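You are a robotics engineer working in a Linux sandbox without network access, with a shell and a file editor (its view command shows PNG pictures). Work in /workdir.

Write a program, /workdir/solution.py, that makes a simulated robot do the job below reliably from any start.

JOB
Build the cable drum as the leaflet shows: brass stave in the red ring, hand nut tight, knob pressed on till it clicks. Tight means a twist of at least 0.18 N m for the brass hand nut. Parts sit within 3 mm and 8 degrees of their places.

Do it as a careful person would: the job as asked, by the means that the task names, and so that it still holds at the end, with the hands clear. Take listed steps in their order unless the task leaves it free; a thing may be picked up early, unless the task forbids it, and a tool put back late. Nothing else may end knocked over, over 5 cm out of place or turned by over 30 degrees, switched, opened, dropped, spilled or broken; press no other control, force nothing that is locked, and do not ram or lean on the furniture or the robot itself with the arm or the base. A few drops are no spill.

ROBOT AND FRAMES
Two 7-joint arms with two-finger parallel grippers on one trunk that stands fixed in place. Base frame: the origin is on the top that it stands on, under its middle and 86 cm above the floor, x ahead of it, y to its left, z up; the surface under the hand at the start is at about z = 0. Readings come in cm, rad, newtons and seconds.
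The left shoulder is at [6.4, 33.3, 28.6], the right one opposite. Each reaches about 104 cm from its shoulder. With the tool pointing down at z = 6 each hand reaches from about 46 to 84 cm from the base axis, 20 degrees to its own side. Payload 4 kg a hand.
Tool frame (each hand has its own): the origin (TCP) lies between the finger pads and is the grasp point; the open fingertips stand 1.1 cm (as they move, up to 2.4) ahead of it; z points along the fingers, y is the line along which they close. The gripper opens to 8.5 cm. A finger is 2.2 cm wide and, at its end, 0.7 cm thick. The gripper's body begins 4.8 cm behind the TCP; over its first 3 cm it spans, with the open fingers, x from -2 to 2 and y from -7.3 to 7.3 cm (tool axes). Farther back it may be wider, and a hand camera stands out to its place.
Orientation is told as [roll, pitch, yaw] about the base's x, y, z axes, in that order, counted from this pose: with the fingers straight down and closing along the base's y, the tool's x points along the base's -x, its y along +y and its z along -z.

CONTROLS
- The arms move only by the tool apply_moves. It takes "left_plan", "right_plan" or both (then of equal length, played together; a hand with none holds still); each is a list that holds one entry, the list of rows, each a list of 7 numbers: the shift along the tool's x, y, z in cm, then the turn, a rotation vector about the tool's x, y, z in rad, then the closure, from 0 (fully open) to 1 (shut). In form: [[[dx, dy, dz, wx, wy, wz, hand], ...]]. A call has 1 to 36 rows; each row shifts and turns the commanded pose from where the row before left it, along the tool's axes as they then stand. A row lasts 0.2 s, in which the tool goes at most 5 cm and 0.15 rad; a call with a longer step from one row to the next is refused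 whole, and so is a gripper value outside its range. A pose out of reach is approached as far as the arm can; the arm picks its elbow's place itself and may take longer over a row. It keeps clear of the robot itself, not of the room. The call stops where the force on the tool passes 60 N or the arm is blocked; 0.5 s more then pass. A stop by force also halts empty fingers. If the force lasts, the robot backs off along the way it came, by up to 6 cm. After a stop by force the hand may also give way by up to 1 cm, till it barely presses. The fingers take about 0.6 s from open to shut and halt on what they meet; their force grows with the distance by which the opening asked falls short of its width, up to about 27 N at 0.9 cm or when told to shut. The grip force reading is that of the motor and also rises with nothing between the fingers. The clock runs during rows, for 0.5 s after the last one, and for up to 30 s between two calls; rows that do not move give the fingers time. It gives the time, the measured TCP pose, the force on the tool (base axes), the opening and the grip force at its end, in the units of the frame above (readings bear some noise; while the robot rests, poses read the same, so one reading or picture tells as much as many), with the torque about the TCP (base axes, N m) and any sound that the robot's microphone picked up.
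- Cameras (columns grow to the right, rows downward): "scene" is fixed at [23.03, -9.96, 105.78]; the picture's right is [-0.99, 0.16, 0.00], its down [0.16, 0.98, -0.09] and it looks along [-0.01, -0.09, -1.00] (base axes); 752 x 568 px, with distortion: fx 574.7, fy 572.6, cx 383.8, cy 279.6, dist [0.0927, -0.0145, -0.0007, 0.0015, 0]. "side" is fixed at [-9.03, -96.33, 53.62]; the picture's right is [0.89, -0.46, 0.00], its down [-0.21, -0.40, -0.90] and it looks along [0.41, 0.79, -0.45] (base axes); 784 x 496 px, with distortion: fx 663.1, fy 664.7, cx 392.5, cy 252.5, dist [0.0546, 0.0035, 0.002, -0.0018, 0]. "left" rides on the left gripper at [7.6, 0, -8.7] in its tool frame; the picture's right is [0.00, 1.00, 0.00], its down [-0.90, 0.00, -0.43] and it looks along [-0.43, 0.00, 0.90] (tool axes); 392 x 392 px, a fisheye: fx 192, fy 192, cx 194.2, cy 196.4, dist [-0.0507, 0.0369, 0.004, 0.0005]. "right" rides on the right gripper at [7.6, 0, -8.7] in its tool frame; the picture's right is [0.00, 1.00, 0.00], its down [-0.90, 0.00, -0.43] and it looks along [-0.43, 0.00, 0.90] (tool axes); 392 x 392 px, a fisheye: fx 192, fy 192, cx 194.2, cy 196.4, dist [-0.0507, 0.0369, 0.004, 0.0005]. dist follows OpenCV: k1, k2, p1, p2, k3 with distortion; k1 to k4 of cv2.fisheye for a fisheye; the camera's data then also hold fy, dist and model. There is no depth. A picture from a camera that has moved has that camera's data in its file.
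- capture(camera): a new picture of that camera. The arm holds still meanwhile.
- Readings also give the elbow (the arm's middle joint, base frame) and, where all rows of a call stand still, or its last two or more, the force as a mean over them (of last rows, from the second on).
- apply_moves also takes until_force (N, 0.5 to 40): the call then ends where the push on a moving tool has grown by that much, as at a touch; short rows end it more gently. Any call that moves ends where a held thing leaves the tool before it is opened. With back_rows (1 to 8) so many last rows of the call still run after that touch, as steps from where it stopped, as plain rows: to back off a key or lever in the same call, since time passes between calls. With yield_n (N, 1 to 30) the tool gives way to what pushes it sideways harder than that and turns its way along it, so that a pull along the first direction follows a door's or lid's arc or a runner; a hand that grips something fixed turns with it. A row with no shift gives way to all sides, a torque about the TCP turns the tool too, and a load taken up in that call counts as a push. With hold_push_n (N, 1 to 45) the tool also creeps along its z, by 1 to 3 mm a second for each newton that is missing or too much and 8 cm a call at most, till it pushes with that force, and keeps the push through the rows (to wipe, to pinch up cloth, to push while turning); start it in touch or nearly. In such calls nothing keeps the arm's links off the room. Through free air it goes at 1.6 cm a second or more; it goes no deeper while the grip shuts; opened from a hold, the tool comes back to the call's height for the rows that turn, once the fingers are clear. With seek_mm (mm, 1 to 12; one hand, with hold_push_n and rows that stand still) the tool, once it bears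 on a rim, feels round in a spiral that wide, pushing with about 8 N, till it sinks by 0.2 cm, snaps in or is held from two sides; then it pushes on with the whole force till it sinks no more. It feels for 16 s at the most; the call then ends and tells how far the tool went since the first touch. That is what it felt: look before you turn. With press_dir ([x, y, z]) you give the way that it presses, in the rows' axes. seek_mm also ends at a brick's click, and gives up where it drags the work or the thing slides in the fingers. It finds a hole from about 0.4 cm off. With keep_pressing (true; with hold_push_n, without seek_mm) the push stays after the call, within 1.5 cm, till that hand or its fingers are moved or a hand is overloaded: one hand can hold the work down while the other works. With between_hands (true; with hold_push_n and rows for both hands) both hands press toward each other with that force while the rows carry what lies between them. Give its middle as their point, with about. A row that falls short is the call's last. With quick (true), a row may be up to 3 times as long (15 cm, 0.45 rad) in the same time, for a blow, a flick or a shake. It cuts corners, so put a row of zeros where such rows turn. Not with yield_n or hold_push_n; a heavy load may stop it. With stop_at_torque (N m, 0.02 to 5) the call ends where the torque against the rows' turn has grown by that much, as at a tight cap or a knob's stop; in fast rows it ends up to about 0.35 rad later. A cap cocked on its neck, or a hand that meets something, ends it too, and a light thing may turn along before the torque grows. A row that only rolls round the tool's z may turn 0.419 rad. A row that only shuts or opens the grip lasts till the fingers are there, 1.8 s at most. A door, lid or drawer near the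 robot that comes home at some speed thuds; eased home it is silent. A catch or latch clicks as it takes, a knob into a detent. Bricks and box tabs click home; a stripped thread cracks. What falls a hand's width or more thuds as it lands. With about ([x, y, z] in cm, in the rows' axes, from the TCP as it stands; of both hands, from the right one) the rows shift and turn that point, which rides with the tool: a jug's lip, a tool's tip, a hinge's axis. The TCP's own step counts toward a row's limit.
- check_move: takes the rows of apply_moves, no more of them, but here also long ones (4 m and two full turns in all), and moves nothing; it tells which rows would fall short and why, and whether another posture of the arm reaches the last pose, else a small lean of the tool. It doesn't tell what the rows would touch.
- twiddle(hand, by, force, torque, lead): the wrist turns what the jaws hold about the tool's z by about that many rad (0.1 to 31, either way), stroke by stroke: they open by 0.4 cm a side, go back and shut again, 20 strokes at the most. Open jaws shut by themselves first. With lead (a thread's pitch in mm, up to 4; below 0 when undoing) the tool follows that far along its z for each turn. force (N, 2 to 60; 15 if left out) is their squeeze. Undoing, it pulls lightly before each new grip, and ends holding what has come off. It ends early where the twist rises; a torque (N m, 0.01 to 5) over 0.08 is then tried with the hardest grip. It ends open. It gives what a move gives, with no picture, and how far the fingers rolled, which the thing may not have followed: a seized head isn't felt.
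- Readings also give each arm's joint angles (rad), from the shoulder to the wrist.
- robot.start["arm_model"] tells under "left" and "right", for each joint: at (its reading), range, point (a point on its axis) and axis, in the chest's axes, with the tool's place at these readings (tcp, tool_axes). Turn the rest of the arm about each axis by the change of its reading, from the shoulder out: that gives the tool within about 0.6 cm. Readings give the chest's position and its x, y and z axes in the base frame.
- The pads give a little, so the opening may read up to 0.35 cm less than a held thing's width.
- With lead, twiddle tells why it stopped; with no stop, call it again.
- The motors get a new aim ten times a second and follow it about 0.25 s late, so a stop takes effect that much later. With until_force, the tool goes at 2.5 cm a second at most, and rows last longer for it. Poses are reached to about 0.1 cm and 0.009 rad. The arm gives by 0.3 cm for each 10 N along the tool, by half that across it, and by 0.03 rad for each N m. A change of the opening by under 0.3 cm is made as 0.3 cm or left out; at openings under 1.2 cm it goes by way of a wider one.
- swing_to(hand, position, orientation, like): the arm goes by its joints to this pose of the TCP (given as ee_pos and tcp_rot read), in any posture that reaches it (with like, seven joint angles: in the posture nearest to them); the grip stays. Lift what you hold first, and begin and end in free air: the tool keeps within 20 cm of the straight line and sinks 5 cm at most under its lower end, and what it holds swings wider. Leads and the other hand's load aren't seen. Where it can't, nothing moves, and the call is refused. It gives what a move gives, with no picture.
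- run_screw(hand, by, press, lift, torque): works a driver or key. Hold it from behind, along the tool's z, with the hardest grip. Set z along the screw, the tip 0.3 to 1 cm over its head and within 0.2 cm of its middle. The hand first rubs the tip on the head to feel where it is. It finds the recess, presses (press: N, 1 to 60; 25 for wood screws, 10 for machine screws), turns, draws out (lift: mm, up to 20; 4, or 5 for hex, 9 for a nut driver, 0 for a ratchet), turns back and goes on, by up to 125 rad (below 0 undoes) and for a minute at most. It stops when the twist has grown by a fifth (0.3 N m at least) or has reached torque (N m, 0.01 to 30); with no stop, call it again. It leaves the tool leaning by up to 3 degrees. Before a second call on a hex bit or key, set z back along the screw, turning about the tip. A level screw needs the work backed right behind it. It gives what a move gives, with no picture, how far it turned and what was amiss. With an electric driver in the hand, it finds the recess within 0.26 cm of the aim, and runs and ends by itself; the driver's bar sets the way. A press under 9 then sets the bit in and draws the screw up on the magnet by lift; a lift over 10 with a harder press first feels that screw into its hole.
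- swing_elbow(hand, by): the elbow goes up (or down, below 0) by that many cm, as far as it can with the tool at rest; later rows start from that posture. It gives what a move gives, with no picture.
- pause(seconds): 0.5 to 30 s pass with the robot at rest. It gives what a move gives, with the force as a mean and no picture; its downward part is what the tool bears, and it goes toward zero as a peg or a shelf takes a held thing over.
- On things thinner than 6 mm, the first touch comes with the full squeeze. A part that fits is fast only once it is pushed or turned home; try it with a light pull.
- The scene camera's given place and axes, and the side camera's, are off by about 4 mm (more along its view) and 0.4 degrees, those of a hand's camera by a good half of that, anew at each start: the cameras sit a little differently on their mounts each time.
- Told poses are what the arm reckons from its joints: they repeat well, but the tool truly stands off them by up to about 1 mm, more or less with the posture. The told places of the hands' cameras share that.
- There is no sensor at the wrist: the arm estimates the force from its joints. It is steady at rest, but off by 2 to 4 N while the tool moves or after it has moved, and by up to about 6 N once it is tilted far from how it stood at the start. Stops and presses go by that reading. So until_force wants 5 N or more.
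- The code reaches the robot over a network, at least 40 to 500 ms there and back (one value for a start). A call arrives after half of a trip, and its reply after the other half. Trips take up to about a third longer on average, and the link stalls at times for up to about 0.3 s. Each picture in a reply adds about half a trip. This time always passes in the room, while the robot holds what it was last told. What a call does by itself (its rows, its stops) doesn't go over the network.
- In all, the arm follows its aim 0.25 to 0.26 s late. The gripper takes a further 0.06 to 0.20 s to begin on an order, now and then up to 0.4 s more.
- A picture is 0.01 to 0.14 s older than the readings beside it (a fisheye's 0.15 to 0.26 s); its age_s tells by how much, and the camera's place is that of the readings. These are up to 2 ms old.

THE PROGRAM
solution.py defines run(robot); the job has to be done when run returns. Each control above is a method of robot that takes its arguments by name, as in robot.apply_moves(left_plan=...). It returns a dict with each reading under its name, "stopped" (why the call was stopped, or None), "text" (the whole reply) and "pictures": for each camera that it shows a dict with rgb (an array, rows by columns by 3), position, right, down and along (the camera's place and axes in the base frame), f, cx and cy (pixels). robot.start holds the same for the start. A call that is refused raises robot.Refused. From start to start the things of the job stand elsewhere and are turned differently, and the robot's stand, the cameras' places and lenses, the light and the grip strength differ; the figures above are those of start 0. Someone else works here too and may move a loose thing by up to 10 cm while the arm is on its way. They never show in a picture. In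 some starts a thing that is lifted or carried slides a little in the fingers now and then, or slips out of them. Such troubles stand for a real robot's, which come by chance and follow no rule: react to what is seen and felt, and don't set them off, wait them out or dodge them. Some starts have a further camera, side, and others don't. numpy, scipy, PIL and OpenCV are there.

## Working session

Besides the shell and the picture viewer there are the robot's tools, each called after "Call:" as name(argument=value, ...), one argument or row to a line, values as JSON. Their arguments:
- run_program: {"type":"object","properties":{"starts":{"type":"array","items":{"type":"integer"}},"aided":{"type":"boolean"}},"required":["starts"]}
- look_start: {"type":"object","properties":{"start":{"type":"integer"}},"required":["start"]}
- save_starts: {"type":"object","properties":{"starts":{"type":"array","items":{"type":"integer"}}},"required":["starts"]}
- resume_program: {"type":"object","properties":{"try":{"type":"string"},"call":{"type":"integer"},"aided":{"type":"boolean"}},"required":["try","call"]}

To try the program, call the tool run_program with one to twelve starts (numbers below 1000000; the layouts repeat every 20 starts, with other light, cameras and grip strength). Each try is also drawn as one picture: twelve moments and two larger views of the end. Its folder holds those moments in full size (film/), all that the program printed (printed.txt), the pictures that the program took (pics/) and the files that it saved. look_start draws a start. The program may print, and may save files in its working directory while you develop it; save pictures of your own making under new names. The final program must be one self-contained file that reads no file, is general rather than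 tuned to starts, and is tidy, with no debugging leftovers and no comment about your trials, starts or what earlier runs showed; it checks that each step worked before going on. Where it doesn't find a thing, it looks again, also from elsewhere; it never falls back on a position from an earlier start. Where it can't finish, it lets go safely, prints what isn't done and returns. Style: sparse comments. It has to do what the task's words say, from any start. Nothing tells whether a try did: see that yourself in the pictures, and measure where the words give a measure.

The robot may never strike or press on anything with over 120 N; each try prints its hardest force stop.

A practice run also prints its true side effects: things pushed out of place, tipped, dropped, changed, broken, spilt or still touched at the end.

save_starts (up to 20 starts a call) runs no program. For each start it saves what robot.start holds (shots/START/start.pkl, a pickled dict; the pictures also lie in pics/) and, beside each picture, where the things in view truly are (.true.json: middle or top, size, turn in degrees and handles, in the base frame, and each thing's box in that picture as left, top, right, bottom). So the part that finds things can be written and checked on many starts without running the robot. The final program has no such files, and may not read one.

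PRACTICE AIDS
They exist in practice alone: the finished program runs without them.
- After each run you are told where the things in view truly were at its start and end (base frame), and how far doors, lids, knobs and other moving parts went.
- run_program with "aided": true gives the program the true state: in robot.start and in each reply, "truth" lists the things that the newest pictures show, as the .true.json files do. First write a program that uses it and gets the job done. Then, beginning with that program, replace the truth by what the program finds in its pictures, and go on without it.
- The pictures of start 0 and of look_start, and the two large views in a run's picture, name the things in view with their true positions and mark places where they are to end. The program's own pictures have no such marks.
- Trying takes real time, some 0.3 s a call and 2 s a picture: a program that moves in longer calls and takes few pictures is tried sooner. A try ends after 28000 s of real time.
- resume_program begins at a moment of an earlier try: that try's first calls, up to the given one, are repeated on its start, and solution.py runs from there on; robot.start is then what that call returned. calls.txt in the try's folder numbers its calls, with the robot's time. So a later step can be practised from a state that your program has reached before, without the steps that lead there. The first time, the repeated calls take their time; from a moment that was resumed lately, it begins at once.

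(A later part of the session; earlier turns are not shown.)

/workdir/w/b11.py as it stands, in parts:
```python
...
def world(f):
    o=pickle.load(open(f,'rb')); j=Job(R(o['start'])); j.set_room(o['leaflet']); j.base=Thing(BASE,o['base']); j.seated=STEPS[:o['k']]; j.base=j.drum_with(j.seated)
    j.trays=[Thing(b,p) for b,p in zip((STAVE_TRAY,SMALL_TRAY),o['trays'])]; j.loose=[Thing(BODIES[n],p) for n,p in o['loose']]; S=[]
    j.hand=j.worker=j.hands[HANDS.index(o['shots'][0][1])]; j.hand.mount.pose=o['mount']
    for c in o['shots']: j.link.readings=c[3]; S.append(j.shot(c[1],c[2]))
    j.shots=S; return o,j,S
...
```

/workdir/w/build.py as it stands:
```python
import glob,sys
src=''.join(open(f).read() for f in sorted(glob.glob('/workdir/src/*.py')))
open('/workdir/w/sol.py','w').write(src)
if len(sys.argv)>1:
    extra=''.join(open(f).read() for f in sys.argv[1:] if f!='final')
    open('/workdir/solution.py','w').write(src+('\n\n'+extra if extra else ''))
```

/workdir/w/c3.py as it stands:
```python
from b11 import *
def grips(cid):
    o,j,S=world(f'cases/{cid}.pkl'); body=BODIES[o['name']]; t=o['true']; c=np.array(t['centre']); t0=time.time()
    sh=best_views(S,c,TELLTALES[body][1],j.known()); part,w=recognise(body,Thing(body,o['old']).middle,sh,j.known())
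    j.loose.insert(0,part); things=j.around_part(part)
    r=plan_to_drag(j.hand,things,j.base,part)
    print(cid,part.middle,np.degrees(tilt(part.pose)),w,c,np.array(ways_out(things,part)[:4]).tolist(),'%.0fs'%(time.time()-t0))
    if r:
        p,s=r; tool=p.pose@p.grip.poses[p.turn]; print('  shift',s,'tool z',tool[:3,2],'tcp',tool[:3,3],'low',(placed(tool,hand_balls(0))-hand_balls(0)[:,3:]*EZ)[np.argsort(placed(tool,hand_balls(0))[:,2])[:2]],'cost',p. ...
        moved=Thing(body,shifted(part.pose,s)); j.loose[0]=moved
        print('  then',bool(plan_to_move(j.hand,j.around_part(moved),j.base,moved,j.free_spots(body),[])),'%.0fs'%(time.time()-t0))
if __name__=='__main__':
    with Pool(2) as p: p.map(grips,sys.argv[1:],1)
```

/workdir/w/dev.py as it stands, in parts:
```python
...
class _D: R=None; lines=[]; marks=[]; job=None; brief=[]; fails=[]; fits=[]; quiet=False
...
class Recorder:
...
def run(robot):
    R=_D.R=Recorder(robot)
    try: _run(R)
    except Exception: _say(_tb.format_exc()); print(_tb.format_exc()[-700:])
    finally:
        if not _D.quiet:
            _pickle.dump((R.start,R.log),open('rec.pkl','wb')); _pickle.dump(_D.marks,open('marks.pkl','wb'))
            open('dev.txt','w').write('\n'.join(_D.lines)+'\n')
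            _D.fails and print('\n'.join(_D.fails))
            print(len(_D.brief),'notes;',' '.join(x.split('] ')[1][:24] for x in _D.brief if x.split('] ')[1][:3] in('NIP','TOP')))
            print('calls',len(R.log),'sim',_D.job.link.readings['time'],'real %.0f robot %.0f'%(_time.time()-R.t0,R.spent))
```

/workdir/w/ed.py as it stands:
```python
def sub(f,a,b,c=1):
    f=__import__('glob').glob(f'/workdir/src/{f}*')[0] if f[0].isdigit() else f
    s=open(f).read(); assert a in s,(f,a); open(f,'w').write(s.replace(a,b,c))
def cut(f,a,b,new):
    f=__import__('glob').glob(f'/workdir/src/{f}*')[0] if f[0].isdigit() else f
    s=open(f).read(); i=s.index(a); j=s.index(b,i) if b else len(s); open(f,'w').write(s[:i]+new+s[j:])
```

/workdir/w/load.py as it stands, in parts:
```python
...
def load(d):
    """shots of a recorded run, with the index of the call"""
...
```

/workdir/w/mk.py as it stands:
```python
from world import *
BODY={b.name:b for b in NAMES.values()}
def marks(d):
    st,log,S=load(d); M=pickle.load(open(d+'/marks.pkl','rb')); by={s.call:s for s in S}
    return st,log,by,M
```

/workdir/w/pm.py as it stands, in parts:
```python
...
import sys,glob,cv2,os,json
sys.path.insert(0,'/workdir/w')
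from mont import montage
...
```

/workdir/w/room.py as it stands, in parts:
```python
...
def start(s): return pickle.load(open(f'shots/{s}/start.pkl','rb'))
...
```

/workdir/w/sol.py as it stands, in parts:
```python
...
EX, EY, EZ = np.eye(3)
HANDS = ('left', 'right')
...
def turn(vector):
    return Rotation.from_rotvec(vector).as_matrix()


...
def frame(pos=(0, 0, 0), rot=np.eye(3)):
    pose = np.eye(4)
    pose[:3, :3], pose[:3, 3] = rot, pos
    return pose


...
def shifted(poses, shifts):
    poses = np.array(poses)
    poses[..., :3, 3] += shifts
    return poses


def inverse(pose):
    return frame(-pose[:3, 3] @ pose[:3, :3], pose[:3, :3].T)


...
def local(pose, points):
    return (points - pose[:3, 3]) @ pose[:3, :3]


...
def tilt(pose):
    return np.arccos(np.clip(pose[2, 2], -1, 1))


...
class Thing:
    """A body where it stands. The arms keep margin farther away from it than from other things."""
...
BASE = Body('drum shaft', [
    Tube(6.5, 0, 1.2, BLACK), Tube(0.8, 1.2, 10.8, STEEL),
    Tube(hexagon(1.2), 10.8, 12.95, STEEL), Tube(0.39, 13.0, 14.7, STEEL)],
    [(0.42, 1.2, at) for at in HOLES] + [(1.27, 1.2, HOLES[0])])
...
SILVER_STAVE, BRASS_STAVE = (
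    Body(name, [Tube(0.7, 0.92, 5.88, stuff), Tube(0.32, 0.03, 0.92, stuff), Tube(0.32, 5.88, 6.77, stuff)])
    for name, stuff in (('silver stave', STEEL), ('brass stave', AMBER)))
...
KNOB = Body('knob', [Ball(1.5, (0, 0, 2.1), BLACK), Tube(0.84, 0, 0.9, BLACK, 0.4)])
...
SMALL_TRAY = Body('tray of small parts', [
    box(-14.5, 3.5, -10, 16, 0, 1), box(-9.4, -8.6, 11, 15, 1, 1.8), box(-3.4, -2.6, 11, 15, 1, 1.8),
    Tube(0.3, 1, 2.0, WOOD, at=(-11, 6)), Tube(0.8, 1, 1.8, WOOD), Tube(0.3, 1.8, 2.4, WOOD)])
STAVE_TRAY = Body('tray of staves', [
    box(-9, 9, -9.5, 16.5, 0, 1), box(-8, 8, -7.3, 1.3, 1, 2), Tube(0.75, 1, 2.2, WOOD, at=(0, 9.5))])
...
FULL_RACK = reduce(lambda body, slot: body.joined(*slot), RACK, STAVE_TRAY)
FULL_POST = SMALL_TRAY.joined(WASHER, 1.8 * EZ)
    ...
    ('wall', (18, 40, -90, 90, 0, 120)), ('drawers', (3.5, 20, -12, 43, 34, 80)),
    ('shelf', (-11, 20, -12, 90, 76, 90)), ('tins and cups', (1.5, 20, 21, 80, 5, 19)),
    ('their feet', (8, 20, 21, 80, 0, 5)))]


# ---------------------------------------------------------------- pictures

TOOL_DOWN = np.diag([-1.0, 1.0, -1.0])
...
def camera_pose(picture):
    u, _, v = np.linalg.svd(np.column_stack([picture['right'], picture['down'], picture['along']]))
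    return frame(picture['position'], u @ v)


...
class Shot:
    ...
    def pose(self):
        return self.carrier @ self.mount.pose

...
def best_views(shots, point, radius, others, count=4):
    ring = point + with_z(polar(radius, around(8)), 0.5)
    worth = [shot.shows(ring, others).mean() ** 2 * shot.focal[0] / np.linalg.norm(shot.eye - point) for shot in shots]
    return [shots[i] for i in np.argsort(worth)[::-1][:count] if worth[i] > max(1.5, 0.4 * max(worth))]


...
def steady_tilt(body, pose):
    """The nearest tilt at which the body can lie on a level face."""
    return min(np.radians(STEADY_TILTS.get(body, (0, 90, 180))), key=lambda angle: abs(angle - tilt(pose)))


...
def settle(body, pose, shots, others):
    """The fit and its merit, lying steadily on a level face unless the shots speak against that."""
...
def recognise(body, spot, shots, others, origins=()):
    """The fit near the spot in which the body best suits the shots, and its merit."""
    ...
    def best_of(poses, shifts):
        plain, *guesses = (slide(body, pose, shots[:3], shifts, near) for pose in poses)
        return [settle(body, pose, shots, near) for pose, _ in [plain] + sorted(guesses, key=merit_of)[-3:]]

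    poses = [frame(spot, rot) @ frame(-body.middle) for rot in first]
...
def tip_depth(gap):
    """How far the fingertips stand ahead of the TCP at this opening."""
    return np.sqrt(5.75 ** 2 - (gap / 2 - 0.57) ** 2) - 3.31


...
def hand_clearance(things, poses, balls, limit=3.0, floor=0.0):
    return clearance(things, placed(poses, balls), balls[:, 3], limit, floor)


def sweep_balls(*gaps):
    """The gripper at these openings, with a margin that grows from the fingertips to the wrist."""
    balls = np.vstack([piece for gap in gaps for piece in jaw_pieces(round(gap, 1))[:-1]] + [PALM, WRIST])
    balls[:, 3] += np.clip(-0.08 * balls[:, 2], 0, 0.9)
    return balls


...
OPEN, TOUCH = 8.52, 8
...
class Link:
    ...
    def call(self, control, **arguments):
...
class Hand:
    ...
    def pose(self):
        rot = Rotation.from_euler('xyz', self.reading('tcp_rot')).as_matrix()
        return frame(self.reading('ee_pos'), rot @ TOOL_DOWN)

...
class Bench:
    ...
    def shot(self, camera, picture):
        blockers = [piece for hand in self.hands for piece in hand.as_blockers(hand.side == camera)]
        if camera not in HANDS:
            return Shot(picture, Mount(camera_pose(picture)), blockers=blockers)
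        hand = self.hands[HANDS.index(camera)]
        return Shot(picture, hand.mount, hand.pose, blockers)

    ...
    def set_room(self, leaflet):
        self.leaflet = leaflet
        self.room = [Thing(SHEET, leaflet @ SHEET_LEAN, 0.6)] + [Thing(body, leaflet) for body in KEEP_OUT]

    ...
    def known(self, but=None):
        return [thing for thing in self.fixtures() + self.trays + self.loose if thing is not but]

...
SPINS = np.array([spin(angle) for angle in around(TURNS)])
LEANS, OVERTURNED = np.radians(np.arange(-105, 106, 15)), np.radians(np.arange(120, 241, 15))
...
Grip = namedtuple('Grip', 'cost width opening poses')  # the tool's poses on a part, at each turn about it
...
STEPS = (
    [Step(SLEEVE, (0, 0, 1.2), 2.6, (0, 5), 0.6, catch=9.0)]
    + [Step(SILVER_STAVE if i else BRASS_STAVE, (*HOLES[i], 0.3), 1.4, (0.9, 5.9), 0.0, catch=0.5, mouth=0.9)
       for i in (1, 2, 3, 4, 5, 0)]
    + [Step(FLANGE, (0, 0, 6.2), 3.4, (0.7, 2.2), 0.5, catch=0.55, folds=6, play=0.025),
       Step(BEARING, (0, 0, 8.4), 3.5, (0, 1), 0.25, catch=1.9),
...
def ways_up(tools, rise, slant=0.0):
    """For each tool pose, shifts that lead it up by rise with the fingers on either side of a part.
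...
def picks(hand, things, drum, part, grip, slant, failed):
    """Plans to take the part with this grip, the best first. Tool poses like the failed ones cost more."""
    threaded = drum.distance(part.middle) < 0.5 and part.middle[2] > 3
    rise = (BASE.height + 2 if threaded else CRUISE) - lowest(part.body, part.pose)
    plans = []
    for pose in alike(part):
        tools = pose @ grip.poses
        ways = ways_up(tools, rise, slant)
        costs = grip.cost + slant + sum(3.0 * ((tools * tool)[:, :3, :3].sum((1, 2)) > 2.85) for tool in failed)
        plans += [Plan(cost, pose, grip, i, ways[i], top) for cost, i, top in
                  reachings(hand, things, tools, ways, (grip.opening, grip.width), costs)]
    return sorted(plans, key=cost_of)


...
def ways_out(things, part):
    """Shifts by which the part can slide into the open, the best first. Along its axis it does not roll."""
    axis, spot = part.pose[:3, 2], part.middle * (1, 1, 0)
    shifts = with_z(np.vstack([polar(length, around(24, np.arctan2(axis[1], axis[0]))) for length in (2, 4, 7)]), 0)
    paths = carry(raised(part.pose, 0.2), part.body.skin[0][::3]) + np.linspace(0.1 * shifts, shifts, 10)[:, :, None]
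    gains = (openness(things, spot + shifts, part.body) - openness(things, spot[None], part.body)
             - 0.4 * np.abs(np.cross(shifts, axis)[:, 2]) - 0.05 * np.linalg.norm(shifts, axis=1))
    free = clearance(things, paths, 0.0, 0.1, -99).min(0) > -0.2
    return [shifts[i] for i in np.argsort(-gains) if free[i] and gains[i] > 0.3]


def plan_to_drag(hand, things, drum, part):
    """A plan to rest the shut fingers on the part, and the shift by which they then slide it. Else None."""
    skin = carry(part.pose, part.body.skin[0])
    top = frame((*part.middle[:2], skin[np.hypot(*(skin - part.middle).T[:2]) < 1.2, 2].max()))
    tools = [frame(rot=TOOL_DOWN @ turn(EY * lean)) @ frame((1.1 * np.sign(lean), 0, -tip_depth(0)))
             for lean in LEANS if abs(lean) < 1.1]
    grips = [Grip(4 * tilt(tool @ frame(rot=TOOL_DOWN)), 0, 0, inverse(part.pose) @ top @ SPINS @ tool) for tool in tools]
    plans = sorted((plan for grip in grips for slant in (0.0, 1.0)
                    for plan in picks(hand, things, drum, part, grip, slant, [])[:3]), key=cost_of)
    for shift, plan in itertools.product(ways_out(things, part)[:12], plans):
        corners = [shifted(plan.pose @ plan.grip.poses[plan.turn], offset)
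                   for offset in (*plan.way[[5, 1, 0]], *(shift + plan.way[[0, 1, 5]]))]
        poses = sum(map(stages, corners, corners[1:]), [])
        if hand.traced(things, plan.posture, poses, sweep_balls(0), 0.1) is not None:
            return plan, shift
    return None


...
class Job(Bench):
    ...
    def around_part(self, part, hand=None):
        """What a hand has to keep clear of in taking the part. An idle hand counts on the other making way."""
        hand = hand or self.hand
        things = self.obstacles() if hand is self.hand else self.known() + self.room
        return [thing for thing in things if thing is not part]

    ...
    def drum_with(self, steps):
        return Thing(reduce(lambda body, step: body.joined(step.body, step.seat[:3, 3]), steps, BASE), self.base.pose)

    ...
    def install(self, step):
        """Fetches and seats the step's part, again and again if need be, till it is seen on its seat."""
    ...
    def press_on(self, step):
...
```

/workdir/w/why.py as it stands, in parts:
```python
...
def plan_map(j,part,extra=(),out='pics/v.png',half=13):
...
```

View /workdir/pics/v.png

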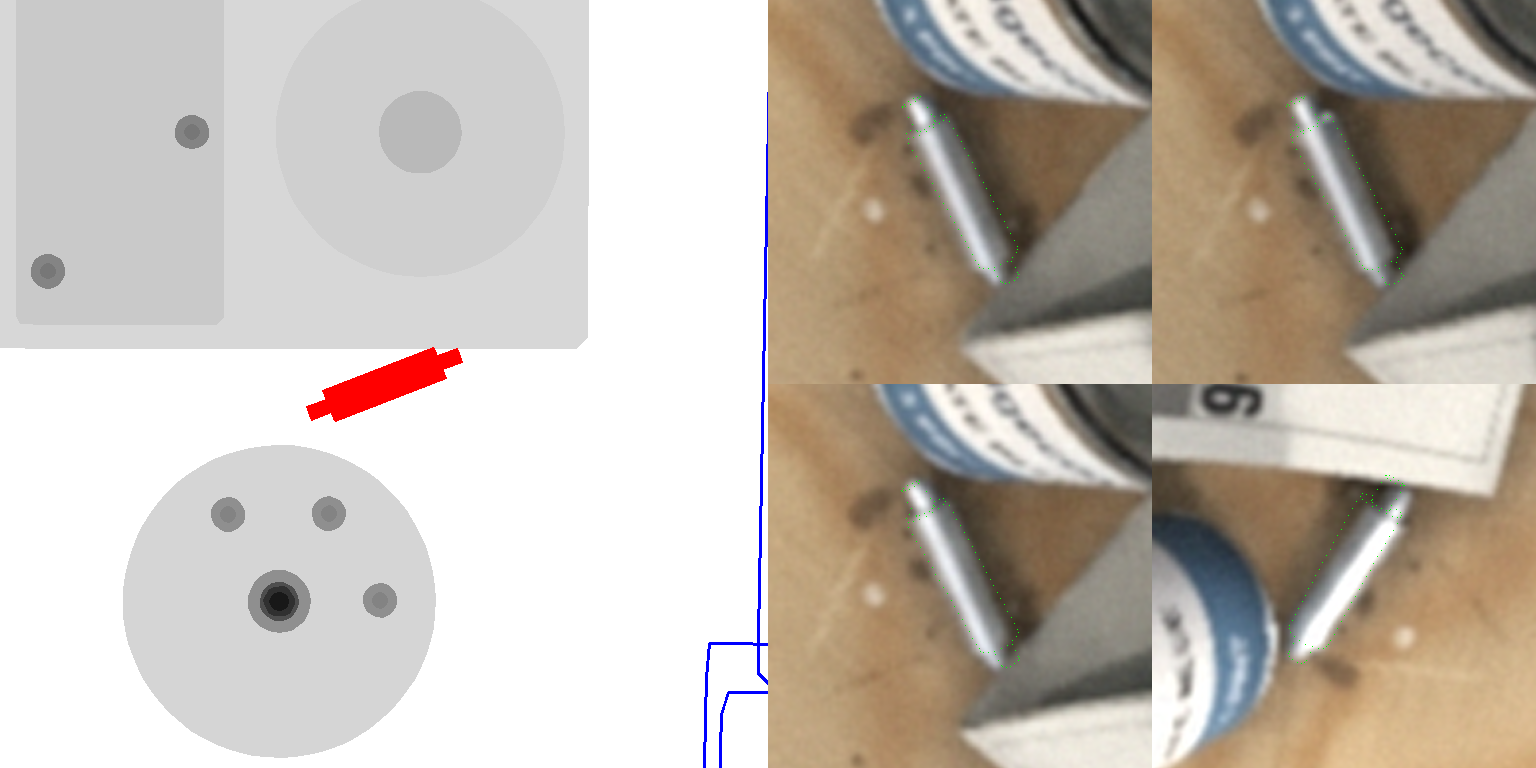

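```bash
cd /workdir; export OMP_NUM_THREADS=1; python3 - <<'E'
import sys; sys.path.insert(0,'/workdir/w')
from ed import *
sub('40',"""        return [settle(body, pose, shots, near) for pose, _ in [plain] + sorted(guesses, key=merit_of)[-3:]]
""","""        ranked = [pose for pose, _ in sorted(guesses, key=merit_of)]
        steady = [pose for pose in ranked[:-3] if abs(steady_tilt(body, pose) - tilt(pose)) < 0.05]
        return [settle(body, pose, shots, near) for pose in [plain[0]] + steady[-1:] + ranked[-3:]]
""")
sub('80',"0.4 * np.abs(np.cross(shifts, axis)[:, 2])","0.15 * np.abs(np.cross(shifts, axis)[:, 2])")
E
python3 w/c3.py 016_80:247 016_97:198; python3 w/b11.py
```

```text
016_97:198 [51.27  6.65  0.7 ] 90.0000040424212 0.31608240575155866 [51.3  6.6  0.7] [[-5.701957964110989, 4.06050186251789, 0.0], [-4.45673324325555, 5.397918932186817, 0.0], [-6.558603672643327, 2.446368301214977, 0.0], [-2.907789516972168, 6.367476747110017, 0.0]] 2s
016_80:247 [36.59 -6.06  0.69] 89.99999683693298 0.2970964210160063 [36.6 -6.   0.7] [[6.405890596497182, -2.822156208594589, 0.0], [5.4571873925003125, -4.383960054920168, 0.0], [3.118392795714464, -2.5051200313829534, 0.0], [3.660508912284104, -1.6126606906254792, 0.0]] 5s
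  shift [ 6.41 -2.82  0.  ] tool z [-0.  0. -1.] tcp [36.59 -6.06  3.81] low [[36.95 -5.47  1.36]
 [36.16 -5.14  1.36]] cost 0.47763969894567215
  then True 14s
016_80:785 knob n 4 true tilt 104 old 0.34 e0.08 t-11 new 0.34 e0.08 t-11 8s
016_87:588 crank arm n 2 true tilt 172 old 0.42 e2.09 t-161 new 0.50 e0.09 t-3 7s
016_85:510 washer n 18 true tilt 173 old 0.23 e11.82 t59 new 0.25 e13.06 t83 49s
016_93:284 top flange n 4 true tilt 43 old 0.37 e0.09 t-1 new 0.14 e0.98 t-10 14s
016_94:711 knob n 2 true tilt 87 old 0.38 e0.11 t9 new 0.39 e0.08 t0 4s
016_97:547 hand nut n 2 true tilt 0 old 0.37 e0.41 t18 new 0.37 e0.41 t18 1s
016_97:198 silver stave n 27 true tilt 90 old 0.20 e0.72 t-15 new 0.23 e0.05 t-0 54s
016_99:114 silver stave n 4 true tilt 90 old 0.33 e0.05 t-0 new 0.22 e1.20 t-0 11s
016_99:639 knob n 2 true tilt 85 old 0.40 e0.13 t-19 new 0.42 e0.10 t2 2s
98 bad old/new [7 5]
```

```bash
cd /workdir; export OMP_NUM_THREADS=1; cat > w/c4.py <<'E'
from b11 import *
from why import plan_map
o,j,S=world('cases/016_97:198.pkl'); body=SILVER_STAVE; c=np.array(o['true']['centre']); others=j.known(); sh=best_views(S,c,1.2,others)
part,w=recognise(body,c,sh,others); j.loose.insert(0,part); things=j.around_part(part); print(local(j.leaflet,part.middle),part.pose[:3,2]@j.leaflet[:3,:3])
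top=frame(part.middle+.68*EZ); balls=sweep_balls(0,0)
for lean in LEANS[2:-2]:
    tools=top@SPINS@frame(rot=TOOL_DOWN@turn(EY*lean))@frame((1.1*np.sign(lean),0,-tip_depth(0)))
    c=hand_clearance(things,tools,balls,1.); i=c.argmax(); g=Grip(0,0,0,inverse(part.pose)@tools)
    ways=ways_up(tools,10.5,1.); cw=[hand_clearance(things,shifted(tools[i:i+1],ways[i,k]),balls,1.)[0] for k in range(6)]
    print(round(np.degrees(lean)),(c>.1).sum(),c[i].round(2),{t.body.name[:9]:round(float(hand_clearance([t],tools[i:i+1],balls,1.,-99)[0]),2) for t in things if hand_clearance([t],tools[i:i+1],balls,1.,-99)[0]<.5},np.round(cw,2),[len(picks(h,j.around_part(part,h),j.base,part,g,s,[])) for h in j.hands for s in (0,1)])
cv2.imwrite('pics/v.png',np.hstack([plan_map(j,part,out=None,half=16),cv2.resize(S[-1].rgb[...,::-1],(768,768))]))
E
python3 w/c4.py
```

```text
[ 3.39 26.33  0.7 ] [-0.36 -0.93 -0.  ]
-75 0 -5.32 {'tins and ': -3.3, 'their fee': -0.11, 'tray of s': -3.21, 'top flang': -3.38} [-5.32 -4.28 -4.45 -4.88 -4.54 -3.61] [0, 0, 0, 0]
-60 0 -1.56 {'tins and ': -1.29, 'tray of s': 0.2} [-1.56 -1.44 -1.01  1.    1.    1.  ] [0, 0, 0, 0]
-45 0 -1.28 {'tins and ': -1.28} [-1.28 -1.28 -1.31  0.31  1.   -0.45] [0, 0, 0, 0]
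-30 0 -3.56 {'tins and ': -3.56} [-3.56 -3.56 -2.54 -1.59 -0.31  1.  ] [0, 0, 0, 0]
-15 0 -7.12 {'leaflet': -1.91, 'tins and ': -7.12} [-7.12 -6.75 -6.41 -5.65 -5.63 -4.7 ] [0, 0, 0, 0]
0 0 -8.02 {'leaflet': -0.91, 'drawers': -1.69, 'tins and ': -8.02} [-8.02 -7.59 -7.43 -7.19 -6.39 -6.59] [0, 0, 0, 0]
15 0 -6.52 {'leaflet': -1.0, 'tins and ': -6.52} [-6.52 -6.52 -6.37 -5.75 -5.63 -4.75] [0, 0, 0, 0]
30 0 -4.93 {'leaflet': -2.17, 'tins and ': -4.93} [-4.93 -5.04 -4.95 -4.05 -5.53 -5.5 ] [0, 0, 0, 0]
45 0 -2.63 {'tins and ': -2.63} [-2.63 -2.63 -1.31  0.7   1.    1.  ] [0, 0, 0, 0]
60 0 -0.62 {'tins and ': -0.62} [-0.62 -1.01 -0.92  1.    1.    1.  ] [0, 0, 0, 0]
75 0 -1.13 {'tins and ': -0.29, 'tray of s': 0.03, 'brass sta': -0.28, 'silver st': -0.82} [-1.13 -0.65 -0.99 -0.37 -0.35 -0.16] [0, 0, 0, 0]
```

View /workdir/pics/v.png

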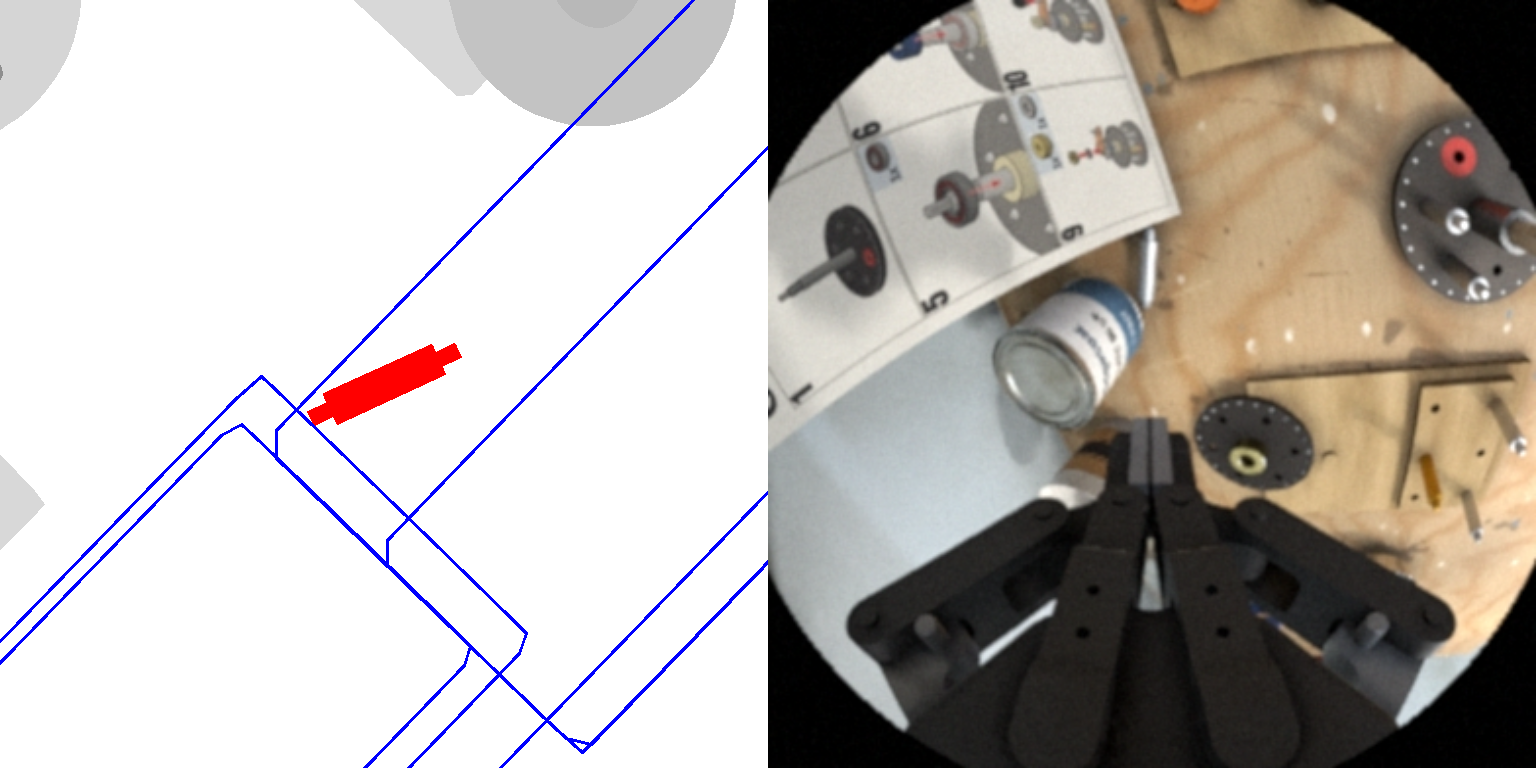

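```bash
cd /workdir; export OMP_NUM_THREADS=1; python3 - <<'E'
import sys; sys.path.insert(0,'/workdir/w')
from ed import *
sub('20',"(1.5, 20, 21, 80, 5, 19)","(1.5, 20, 21, 80, 8, 19)")
sub('20',"(8, 20, 21, 80, 0, 5)","(8, 20, 21, 80, 0, 8)")
E
(python3 w/c2.py 016_97:198 &  sleep 5; python3 w/c3.py 016_97:198; wait)
```

```text
016_97:198 [51.27  6.65  0.7 ] 90.0000040424212 0.31608240575155866 [51.3  6.6  0.7] [[-5.701957964110989, 4.06050186251789, 0.0], [-4.45673324325555, 5.397918932186817, 0.0], [-6.558603672643327, 2.446368301214977, 0.0], [-2.907789516972168, 6.367476747110017, 0.0]] 2s
  shift [-2.91  6.37  0.  ] tool z [ 0.43 -0.75 -0.5 ] tcp [50.5   7.98  3.55] low [[51.33  6.72  1.4 ]
 [51.78  6.98  1.4 ]] cost 7.832494497083441
  then True 14s
016_97:198 silver stave [51.3  6.6  0.7] tilt 90 true [51.3  6.6  0.7] 90 - 204s
clear -0.58 cost 2.6 w 6.8/7.1 z [ 0.44 -0.75 -0.49] y [-0.86 -0.51 -0.  ] {'leaflet': 0.24} floor -0.30
clear -0.58 cost 2.6 w 6.8/7.6 z [ 0.44 -0.75 -0.49] y [-0.86 -0.51 -0.  ] {'leaflet': -0.02} floor -0.30
clear -0.63 cost 3.3 w 6.8/7.6 z [ 0.44 -0.75 -0.49] y [-0.86 -0.51 -0.  ] {'leaflet': -0.09} floor 0.31
clear -0.63 cost 3.3 w 6.8/7.1 z [ 0.44 -0.75 -0.49] y [-0.86 -0.51 -0.  ] {'leaflet': 0.15} floor 0.31
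```

```bash
cd /workdir; export OMP_NUM_THREADS=1; python3 - <<'E'
import sys; sys.path.insert(0,'/workdir/w')
from ed import *
cut('80',"    tools = [frame(rot=TOOL_DOWN @ turn(EY * lean)) @ frame((1.1","    for shift, plan in itertools","""    plans = []
    for lean, slant in itertools.product(LEANS[np.abs(LEANS) < 1.1], (0.0, 1.0)):
        tool = frame(rot=TOOL_DOWN @ turn(EY * lean)) @ frame((1.1 * np.sign(lean), 0, -tip_depth(0)))
        grip = Grip(4 * abs(lean), 0.0, 0.0, inverse(part.pose) @ top @ SPINS @ tool)
        plans += picks(hand, things, drum, part, grip, slant, [])[:3]
""")
sub('80',"itertools.product(ways_out(things, part)[:12], plans)","itertools.product(ways_out(things, part)[:12], sorted(plans, key=cost_of))")
E
cat > w/x2.py <<'E'

def run(robot):
    B={b.name:b for b in globals().values() if isinstance(b,Body) and b not in (FULL_RACK,FULL_POST)}
    pic=list(robot.start['pictures'].values())[0]
    O=[_pickle.load(open(f'/workdir/cases/{c}.pkl','rb')) for c in ('016_80:247','016_97:198','016_92:647','016_87:588','016_93:284')]
    o=min(O,key=lambda o:np.linalg.norm(np.subtract(o['shots'][-1][2]['position'],pic['position']))); print(o['id'])
    R=_D.R=Recorder(robot); R.start=o['start']; j=Job(R); j.set_room(o['leaflet']); j.base=Thing(BASE,o['base']); j.seated=list(STEPS[:o['k']]); j.base=j.drum_with(j.seated)
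    j.trays=[Thing(b,p) for b,p in zip((STAVE_TRAY,SMALL_TRAY),o['trays'])]; j.loose=[Thing(B[n],p) for n,p in o['loose']]
    j.hand=j.worker=j.hands[HANDS.index(o['shots'][0][1])]; j.hand.mount.pose=o['mount']; S=[]
    for c in o['shots']: j.link.readings=c[3]; S.append(j.shot(c[1],c[2]))
    j.shots=S; j.link.call('pause',seconds=.5); j.hand.closure=float(np.clip(1-j.hand.gap/OPEN,0,1))
    step=STEPS[o['k']]; j.lost=Thing(step.body,o['old'])
    try:
        j.install(step)
        if step.body is KNOB: j.press_on(step)
        print('done')
    except Trouble as t: print('stopped',t)
    except Exception: print(_tb.format_exc()[-900:])
    finally:
        _pickle.dump((R.start,R.log),open('rec.pkl','wb')); _pickle.dump(_D.marks,open('marks.pkl','wb')); open('dev.txt','w').write('\n'.join(_D.lines)+'\n'); print('\n'.join(_D.brief))
E
python3 w/c3.py 016_80:247 016_97:198; python3 w/build.py w/dev.py w/x2.py; for c in 80:247 97:198 92:647 87:588 93:284; do grep -E "^ *${c#*:}\b" runs/016_start${c%:*}/calls.txt | cut -c1-120; done; head -3 runs/016_start80/calls.txt | cut -c1-200
```

```text
016_80:247 [36.59 -6.06  0.69] 89.99999683693298 0.2970964210160063 [36.6 -6.   0.7] [[6.405890596497182, -2.822156208594589, 0.0], [5.4571873925003125, -4.383960054920168, 0.0], [3.118392795714464, -2.5051200313829534, 0.0], [3.660508912284104, -1.6126606906254792, 0.0]] 4s
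  shift [ 6.41 -2.82  0.  ] tool z [-0.  0. -1.] tcp [36.59 -6.06  3.81] low [[36.95 -5.47  1.36]
 [36.16 -5.14  1.36]] cost 0.47763969894567215
  then True 11s
016_97:198 [51.27  6.65  0.7 ] 90.0000040424212 0.31608240575155866 [51.3  6.6  0.7] [[-5.701957964110989, 4.06050186251789, 0.0], [-4.45673324325555, 5.397918932186817, 0.0], [-6.558603672643327, 2.446368301214977, 0.0], [-2.907789516972168, 6.367476747110017, 0.0]] 3s
  shift [-2.91  6.37  0.  ] tool z [ 0.43 -0.75 -0.5 ] tcp [50.5   7.98  3.55] low [[51.33  6.72  1.4 ]
 [51.78  6.98  1.4 ]] cost 7.832494497083442
  then True 17s
247 663.1 s capture
198 524.6 s capture
647 1451.3 s capture
588 1310.3 s capture
284 492.0 s capture
1 7.3 s apply_moves
2 10.8 s apply_moves
3 15.1 s swing_to
```

Call:
resume_program(
  try="016_start80",
  call=247,
  aided=true,
)

```text
start 80: the program ran to its end; ended at 777 s after 36 calls; force stops 0; side effects: none; picture: runs/017_start80/film.png
truly, at the start (base frame, cm): flanged drum shaft middle [32.2, -15.1, 7.4], turned 31.0 degrees; brass stave middle [28.6, 4.5, 4.5], turned -90.0 degrees; silver stave middle [28.6, -1.3, 4.5], turned -90.0 degrees; silver stave middle [22.6, 10.3, 4.5], turned -90.0 degrees; silver stave middle [22.6, 4.5, 4.5], turned -90.0 degrees; silver stave middle [22.6, -1.3, 4.5], turned -90.0 degrees; silver stave middle [28.6, 10.3, 4.5], turned -90.0 degrees; long sleeve middle [22.6, -30.7, 3.5], turned -90.0 degrees; top flange middle [38.1, 4.5, 2.1], turned -90.0 degrees; red ball bearing middle [26.1, -47.4, 0.5], turned 111.0 degrees; blue collar middle [22.5, -36.1, 1.7], turned 70.0 degrees; drum sprocket middle [29.1, -33.5, 1.7], turned -90.0 degrees; orange crank arm middle [37.1, -49.9, 1.5],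 turned 47.0 degrees; thick washer middle [29.1, -42.0, 2.0], turned -90.0 degrees; brass hand nut middle [35.6, -40.5, 1.8], turned 90.0 degrees; black crank knob middle [40.2, -29.1, 2.8], turned 59.0 degrees
truly, at the end (base frame, cm): flanged drum shaft middle [32.2, -15.1, 7.4], turned 31.0 degrees; brass stave middle [28.6, 4.5, 4.5], turned -90.0 degrees; silver stave middle [36.6, -6.0, 0.7], turned 110.0 degrees; silver stave middle [30.1, -11.4, 3.7], turned -155.0 degrees; silver stave middle [34.3, -11.3, 3.7], turned -150.0 degrees; silver stave middle [28.1, -15.1, 3.7], turned -106.0 degrees; silver stave middle [36.5, -15.0, 3.7], turned -18.0 degrees; long sleeve middle [32.2, -15.0, 3.7], turned -15.0 degrees; top flange middle [38.1, 4.5, 2.1], turned -90.0 degrees; red ball bearing middle [26.1, -47.4, 0.5], turned 111.0 degrees; blue collar middle [22.5, -36.1, 1.7], turned 70.0 degrees; drum sprocket middle [29.1, -33.5, 1.7], turned -90.0 degrees; orange crank arm middle [37.1, -49.9, 1.5], turned 47.0 degrees; thick washer middle [29.1, -42.0, 2.0], turned -90.0 degrees; brass hand nut middle [35.6, -40.5, 1.8], turned 90.0 degrees; black crank knob middle [40.2, -29.1, 2.8], turned 59.0 degrees
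016_80:247
done
[13] FOUND silver stave [36.61 -6.06  0.7 ] from [36.59 -6.06  0.69] | err [ 0.01 -0.06  0.  ] tilt 90.0/90
```

Call:
resume_program(
  try="016_start97",
  call=198,
  aided=true,
)

```text
start 97: the program ran to its end; ended at 755 s after 72 calls; force stops 0; side effects: none; picture: runs/018_start97/film.png
truly, at the start (base frame, cm): flanged drum shaft middle [32.2, 22.9, 7.4], turned -23.0 degrees; brass stave middle [48.7, 36.2, 4.5], turned -133.0 degrees; silver stave middle [44.8, 32.0, 4.5], turned -133.0 degrees; silver stave middle [48.3, 44.5, 4.5], turned -133.0 degrees; silver stave middle [44.3, 40.3, 4.5], turned -133.0 degrees; silver stave middle [40.4, 36.1, 4.5], turned -133.0 degrees; silver stave middle [52.7, 40.4, 4.5], turned -133.0 degrees; long sleeve middle [35.7, 9.4, 1.3], turned 135.0 degrees; top flange middle [60.0, 23.3, 2.0], turned -129.0 degrees; red ball bearing middle [10.1, -2.1, 0.5], turned 21.0 degrees; blue collar middle [14.9, 13.9, 1.7], turned 54.0 degrees; drum sprocket middle [21.6, 8.8, 1.7], turned -135.0 degrees; orange crank arm middle [29.5, -1.8, 3.3], turned -135.0 degrees; thick washer middle [15.6, 2.8, 2.0], turned -135.0 degrees; brass hand nut middle [18.0, -4.3, 1.8], turned -8.0 degrees; black crank knob middle [27.6, 6.3, 2.8], turned 45.0 degrees
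truly, at the end (base frame, cm): flanged drum shaft middle [32.1, 23.0, 7.4], turned -23.0 degrees; brass stave middle [48.7, 36.2, 4.5], turned -133.0 degrees; silver stave middle [36.2, 23.5, 3.7], turned 143.0 degrees; silver stave middle [33.7, 26.9, 3.7], turned 157.0 degrees; silver stave middle [51.3, 6.6, 0.7], turned 115.0 degrees; silver stave middle [40.4, 36.0, 4.5], turned -133.0 degrees; silver stave middle [34.6, 19.6, 3.7], turned -165.0 degrees; long sleeve middle [32.1, 23.0, 3.7], turned 144.0 degrees; top flange middle [60.0, 23.3, 2.0], turned -129.0 degrees; red ball bearing middle [10.1, -2.1, 0.5], turned 21.0 degrees; blue collar middle [14.9, 13.9, 1.7], turned 54.0 degrees; drum sprocket middle [21.6, 8.8, 1.7], turned -135.0 degrees; orange crank arm middle [29.5, -1.8, 3.3], turned -135.0 degrees; thick washer middle [15.6, 2.8, 2.0], turned -135.0 degrees; brass hand nut middle [18.0, -4.3, 1.8], turned -8.0 degrees; black crank knob middle [27.6, 6.3, 2.8], turned 45.0 degrees
016_97:198
done
[49] FOUND silver stave [51.34  6.54  0.69] from [51.23  6.89  1.36] | err [ 0.04 -0.06 -0.01] tilt 90.0/90
```

Call:
resume_program(
  try="016_start93",
  call=284,
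  aided=true,
)

```text
start 93: the program ran to its end; ended at 1370 s after 285 calls; force stops 0; side effects: none; picture: runs/019_start93/film.png
truly, at the start (base frame, cm): flanged drum shaft middle [36.1, 26.7, 7.4], turned 146.0 degrees; brass stave middle [50.2, 39.6, 4.5], turned -135.0 degrees; silver stave middle [46.0, 35.5, 4.5], turned -135.0 degrees; silver stave middle [50.1, 47.9, 4.5], turned -135.0 degrees; silver stave middle [45.9, 43.9, 4.5], turned -135.0 degrees; silver stave middle [41.8, 39.8, 4.5], turned -135.0 degrees; silver stave middle [54.3, 43.7, 4.5], turned -135.0 degrees; long sleeve middle [27.0, 23.9, 1.3], turned 136.0 degrees; top flange middle [58.9, 24.8, 2.1], turned -54.0 degrees; red ball bearing middle [12.7, 11.8, 1.5], turned -49.0 degrees; blue collar middle [12.3, 3.1, 0.7], turned -43.0 degrees; drum sprocket middle [25.2, 12.3, 1.7], turned -135.0 degrees; orange crank arm middle [33.0, 1.8, 3.3], turned -135.0 degrees; thick washer middle [19.2, 6.3, 2.0], turned -135.0 degrees; brass hand nut middle [28.3, -4.5, 1.8], turned -163.0 degrees; black crank knob middle [33.2, 19.5, 1.8], turned 134.0 degrees
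truly, at the end (base frame, cm): flanged drum shaft middle [36.1, 26.7, 7.4], turned 146.0 degrees; brass stave middle [38.4, 30.2, 3.7], turned 94.0 degrees; silver stave middle [31.9, 27.0, 3.7], turned -109.0 degrees; silver stave middle [37.9, 22.9, 3.7], turned -44.0 degrees; silver stave middle [33.8, 23.2, 3.7], turned -124.0 degrees; silver stave middle [39.1, 25.5, 3.7], turned -114.0 degrees; silver stave middle [34.2, 30.5, 3.7], turned -125.0 degrees; long sleeve middle [36.1, 26.7, 3.7], turned -158.0 degrees; top flange middle [33.3, 52.6, 1.1], turned 137.0 degrees; red ball bearing middle [12.7, 11.8, 1.5], turned -49.0 degrees; blue collar middle [12.3, 3.1, 0.7], turned -43.0 degrees; drum sprocket middle [25.2, 12.3, 1.7], turned -135.0 degrees; orange crank arm middle [33.0, 1.8, 3.3], turned -135.0 degrees; thick washer middle [19.2, 6.3, 2.0], turned -135.0 degrees; brass hand nut middle [28.3, -4.5, 1.8], turned -163.0 degrees; black crank knob middle [32.9, 19.5, 1.8], turned 135.0 degrees
016_93:284
stopped the silver stave is not in sight
[14] FOUND top flange [41.93 28.52  4.81] from [41.93 28.51  4.82] | err [ 0.03  0.02 -0.09] tilt 42.8/43 dyaw 0.5
[14] MAKE ROOM top flange
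[30] TROUBLE the top flange lay on the staves (merit 0.52 gap 4.36)
[37] FOUND top flange [33.3  52.64  1.07] from [33.31 52.58  1.02] | err [ 0.    0.04 -0.03] tilt 0.0/0 dyaw 0.3
[54]  seated silver stave False dz 0.21 merit 0.24; higher dz 0.91 merit 0.26 | err [0.84 0.69 0.11] tilt 0.0/23
[68] FOUND silver stave [38.66 25.07  3.37] from [40.22 26.4   3.7 ] | err [-0.74 -0.63 -0.43] tilt 0.0/23
[76] TROUBLE the silver stave does not lie as was thought (merit 0.16 gap 3.23)
[77] MAKE ROOM silver stave
[82] TROUBLE the silver stave does not lie as was thought (merit 0.28 gap 2.44)
[90] TROUBLE the silver stave does not lie as was thought (merit 0.18 gap 3.23)
[96] TROUBLE the silver stave does not lie as was thought (merit 0.23 gap 3.23)
[96] MAKE ROOM silver stave
[108] TROUBLE the fingers did not close well on the silver stave (merit 0.26 gap 2.4)
[178] FOUND silver stave [38.05 24.64  3.37] from [38.3  25.18  3.37] | err [-1.05 -0.86 -0.33] tilt 0.0/30
[178] MAKE ROOM silver stave
[189] TROUBLE the hand was stopped on its way up: stopped in row 3 (left hand): the held thing left the tool; the commanded pose i
[285] TROUBLE the silver stave is not in sight (merit 0.06 gap 0.0)
```

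```bash
cd /workdir
cut -c1-190 runs/019_start93/dev.txt | sed -n 1,90p; cat w/p2.py
```

```text
[7]  find top flange 0.42 [41.92 28.52  4.81] | err [ 0.02  0.02 -0.09] tilt 42.8/43 dyaw 0.5 2
[14]  find top flange 0.41 [41.93 28.52  4.81] | err [ 0.03  0.02 -0.09] tilt 42.8/43 dyaw 0.5 4
[14] FOUND top flange [41.93 28.52  4.81] from [41.93 28.51  4.82] | err [ 0.03  0.02 -0.09] tilt 42.8/43 dyaw 0.5
[14] MAKE ROOM top flange
[14] TAKE top flange [41.93 28.52  4.81] tilt 43 cost 1.4 lean 30 w 3.4/5.2 left t 520.7
[18]  part d [-0.03 -0.01  0.  ] merit 0.53 sup 0.72 | err [-0.    0.01 -0.09] tilt 42.4/43 dyaw 1.0
[21]  part d [0.01 0.01 0.02] merit 0.52 sup 0.69 | err [ 0.    0.01 -0.08] tilt 42.5/43 dyaw 0.6
[25] MOVED brass stave [38.2, 29.8, 3.8] -> [38.4, 30.2, 3.7] 0 tcp [43.05 28.46  6.88]
[25]  held gap 3.41
[30] TROUBLE the top flange lay on the staves (merit 0.52 gap 4.36)
[37]  find top flange 0.57 [33.3  52.64  1.07] | err [ 0.    0.04 -0.03] tilt 0.0/0 dyaw 0.3 2
[37] FOUND top flange [33.3  52.64  1.07] from [33.31 52.58  1.02] | err [ 0.    0.04 -0.03] tilt 0.0/0 dyaw 0.3
[45]  drum d [-0.01 -0.05] -0.1 sup 0.53  | err [-0.06  0.01 -0.05] tilt 0.0/0 dyaw -0.1
[46]  drum d [-0. -0.] -0.0 sup 0.59  | err [-0.07  0.   -0.05] tilt 0.0/0 dyaw -0.2
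[54]  drum d [ 0.02 -0.02] 0.2 sup 0.61  | err [-0.05 -0.01 -0.05] tilt 0.0/0 dyaw -0.0
[54]  seated silver stave False dz 0.21 merit 0.24; higher dz 0.91 merit 0.26 | err [0.84 0.69 0.11] tilt 0.0/23
[61]  find silver stave 0.21 [39.73 25.97  4.57] | err [0.33 0.27 0.77] tilt 0.0/23 2
[68]  find silver stave 0.23 [38.66 25.07  3.37] | err [-0.74 -0.63 -0.43] tilt 0.0/23 4
[68] FOUND silver stave [38.66 25.07  3.37] from [40.22 26.4   3.7 ] | err [-0.74 -0.63 -0.43] tilt 0.0/23
[68] TAKE silver stave [38.66 25.07  3.37] tilt 0 cost 5.0 lean -30 w 1.4/3.2 left t 625.6
[73]  part d [-0.01  0.05  0.  ] merit 0.17 sup 0.31 | err [-0.74 -0.58 -0.43] tilt 0.0/23
[76]  part d [-0.97 -0.09 -0.  ] merit 0.16 sup 0.35 | err [-1.71 -0.67 -0.43] tilt 0.0/23
[76] TROUBLE the silver stave does not lie as was thought (merit 0.16 gap 3.23)
[77] MAKE ROOM silver stave
[77] TAKE silver stave [37.69 25.03  3.37] tilt 0 cost 5.6 lean 15 w 0.6/2.4 left t 664.6
[82]  part d [1.04 0.04 0.  ] merit 0.28 sup 0.60 | err [-0.67 -0.62 -0.43] tilt 0.0/23
[82] TROUBLE the silver stave does not lie as was thought (merit 0.28 gap 2.44)
[82] TAKE silver stave [38.73 25.08  3.37] tilt 0 cost 4.9 lean -15 w 1.4/3.2 left t 704.2
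[87]  part d [ 0.17  0.44 -0.  ] merit 0.20 sup 0.35 | err [-0.5  -0.18 -0.43] tilt 0.0/23
[90]  part d [0.38 0.33 0.  ] merit 0.18 sup 0.38 | err [-0.12  0.15 -0.43] tilt 0.0/23
[90] TROUBLE the silver stave does not lie as was thought (merit 0.18 gap 3.23)
[91] TAKE silver stave [39.28 25.85  3.37] tilt 0 cost 2.8 lean -15 w 1.4/3.2 left t 740.2
[96]  part d [-0.98 -0.67  0.  ] merit 0.23 sup 0.39 | err [-1.1  -0.52 -0.43] tilt 0.0/23
[96] TROUBLE the silver stave does not lie as was thought (merit 0.23 gap 3.23)
[96] MAKE ROOM silver stave
[96] TAKE silver stave [38.3  25.18  3.37] tilt 0 cost 6.3 lean 30 w 0.6/2.4 left t 745.9
[101]  part d [ 0.46 -0.11  0.  ] merit 0.28 sup 0.68 | err [-0.64 -0.63 -0.43] tilt 0.0/23
[104]  part d [-0.02  0.    0.  ] merit 0.26 sup 0.59 | err [-0.66 -0.63 -0.43] tilt 0.0/23
[108] TROUBLE the fingers did not close well on the silver stave (merit 0.26 gap 2.4)
[116]  find silver stave 0.24 [38.77 25.19  2.94] | err [-0.33 -0.31 -0.76] tilt 65.6/30 2
[124]  find silver stave 0.17 [38.65 25.08  2.73] | err [-0.45 -0.42 -0.97] tilt 56.4/30 4
[137]  find silver stave 0.20 [38.05 24.64  3.37] | err [-1.05 -0.86 -0.33] tilt 0.0/30 8
[156]  find silver stave 0.20 [38.05 24.64  3.37] | err [-1.05 -0.86 -0.33] tilt 0.0/30 14
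[178]  find silver stave 0.20 [38.05 24.64  3.37] | err [-1.05 -0.86 -0.33] tilt 0.0/30 21
[178] FOUND silver stave [38.05 24.64  3.37] from [38.3  25.18  3.37] | err [-1.05 -0.86 -0.33] tilt 0.0/30
[178] MAKE ROOM silver stave
[178] TAKE silver stave [38.05 24.64  3.37] tilt 0 cost 5.4 lean 15 w 0.6/2.4 left t 1015.7
[182]  part d [ 0.03  0.05 -0.  ] merit 0.31 sup 0.67 | err [-1.02 -0.81 -0.33] tilt 0.0/30
[185]  part d [-0.04 -0.    0.  ] merit 0.23 sup 0.56 | err [-1.06 -0.82 -0.33] tilt 0.0/30
[189] stopped stopped in row 3 (left hand): the held thing left the tool; the commanded pose is now the measured o
[189] TROUBLE the hand was stopped on its way up: stopped in row 3 (left hand): the held thing left the tool; the commanded pose is now the measured one (merit 0.23 gap 0.0)
[198]  find silver stave 0.16 [37.79 25.56  3.5 ] | err [-1.31  0.06 -0.2 ] tilt 72.3/29 2
[205]  find silver stave 0.15 [39.05 24.96  3.34] | err [-0.05 -0.54 -0.36] tilt 49.7/29 4
[218]  find silver stave 0.16 [40.72 21.45  3.37] | err [ 2.82 -1.45 -0.33] tilt 0.0/0 8
[224]  find silver stave 0.13 [38.78 25.08  4.16] | err [-0.32 -0.42  0.46] tilt 43.8/29 10
[243]  find silver stave 0.15 [38.85 24.98  3.6 ] | err [-0.25 -0.52 -0.1 ] tilt 51.5/29 16
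[265]  find silver stave 0.15 [38.85 24.98  3.6 ] | err [-0.25 -0.52 -0.1 ] tilt 51.5/29 23
[285]  find silver stave 0.15 [38.85 24.98  3.6 ] | err [-0.25 -0.52 -0.1 ] tilt 51.5/29 29
[285] TROUBLE the silver stave is not in sight (merit 0.06 gap 0.0)
from mk import *
# p2.py "[(run,start,[calls])]": overlay of the marks made at these calls
rows=[]
for r,s,calls in eval(sys.argv[1]):
    st,log,by,M=marks(f'runs/{r:03d}_start{s}'); ims=[]
    for c in calls:
        ms=[m for m in M if m[1]==c-1 and m[0]!='drum']; m=ms[-1]; sh=by[c-1]; sh.mount.pose=m[2]; nm,pose=m[3][0]; b=BODY[nm]; at=carry(pose,b.middle)
        size=300; cc=sh.project(at); k=size/2/((b.reach+1.5)*192/np.linalg.norm(sh.eye-at))
        A=np.array([[k,0,size/2-k*cc[0]],[0,k,size/2-k*cc[1]]]); im=np.ascontiguousarray(cv2.warpAffine(sh.rgb,A,(size,size),flags=cv2.INTER_CUBIC)); raw=im.copy()
        for u in sh.outline(b,pose)[1]*k+A[:,2]: cv2.circle(im,tuple(int(x) for x in u),1,(0,255,0),-1)
        cv2.putText(im,f'{s}:{c} {m[0]}',(3,14),0,.5,(255,255,0),1); ims+=[raw,im]
    while len(ims)<6: ims.append(np.zeros((300,300,3),np.uint8))
    rows.append(np.hstack(ims))
cv2.imwrite('pics/v.png',np.vstack(rows)[...,::-1])
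```

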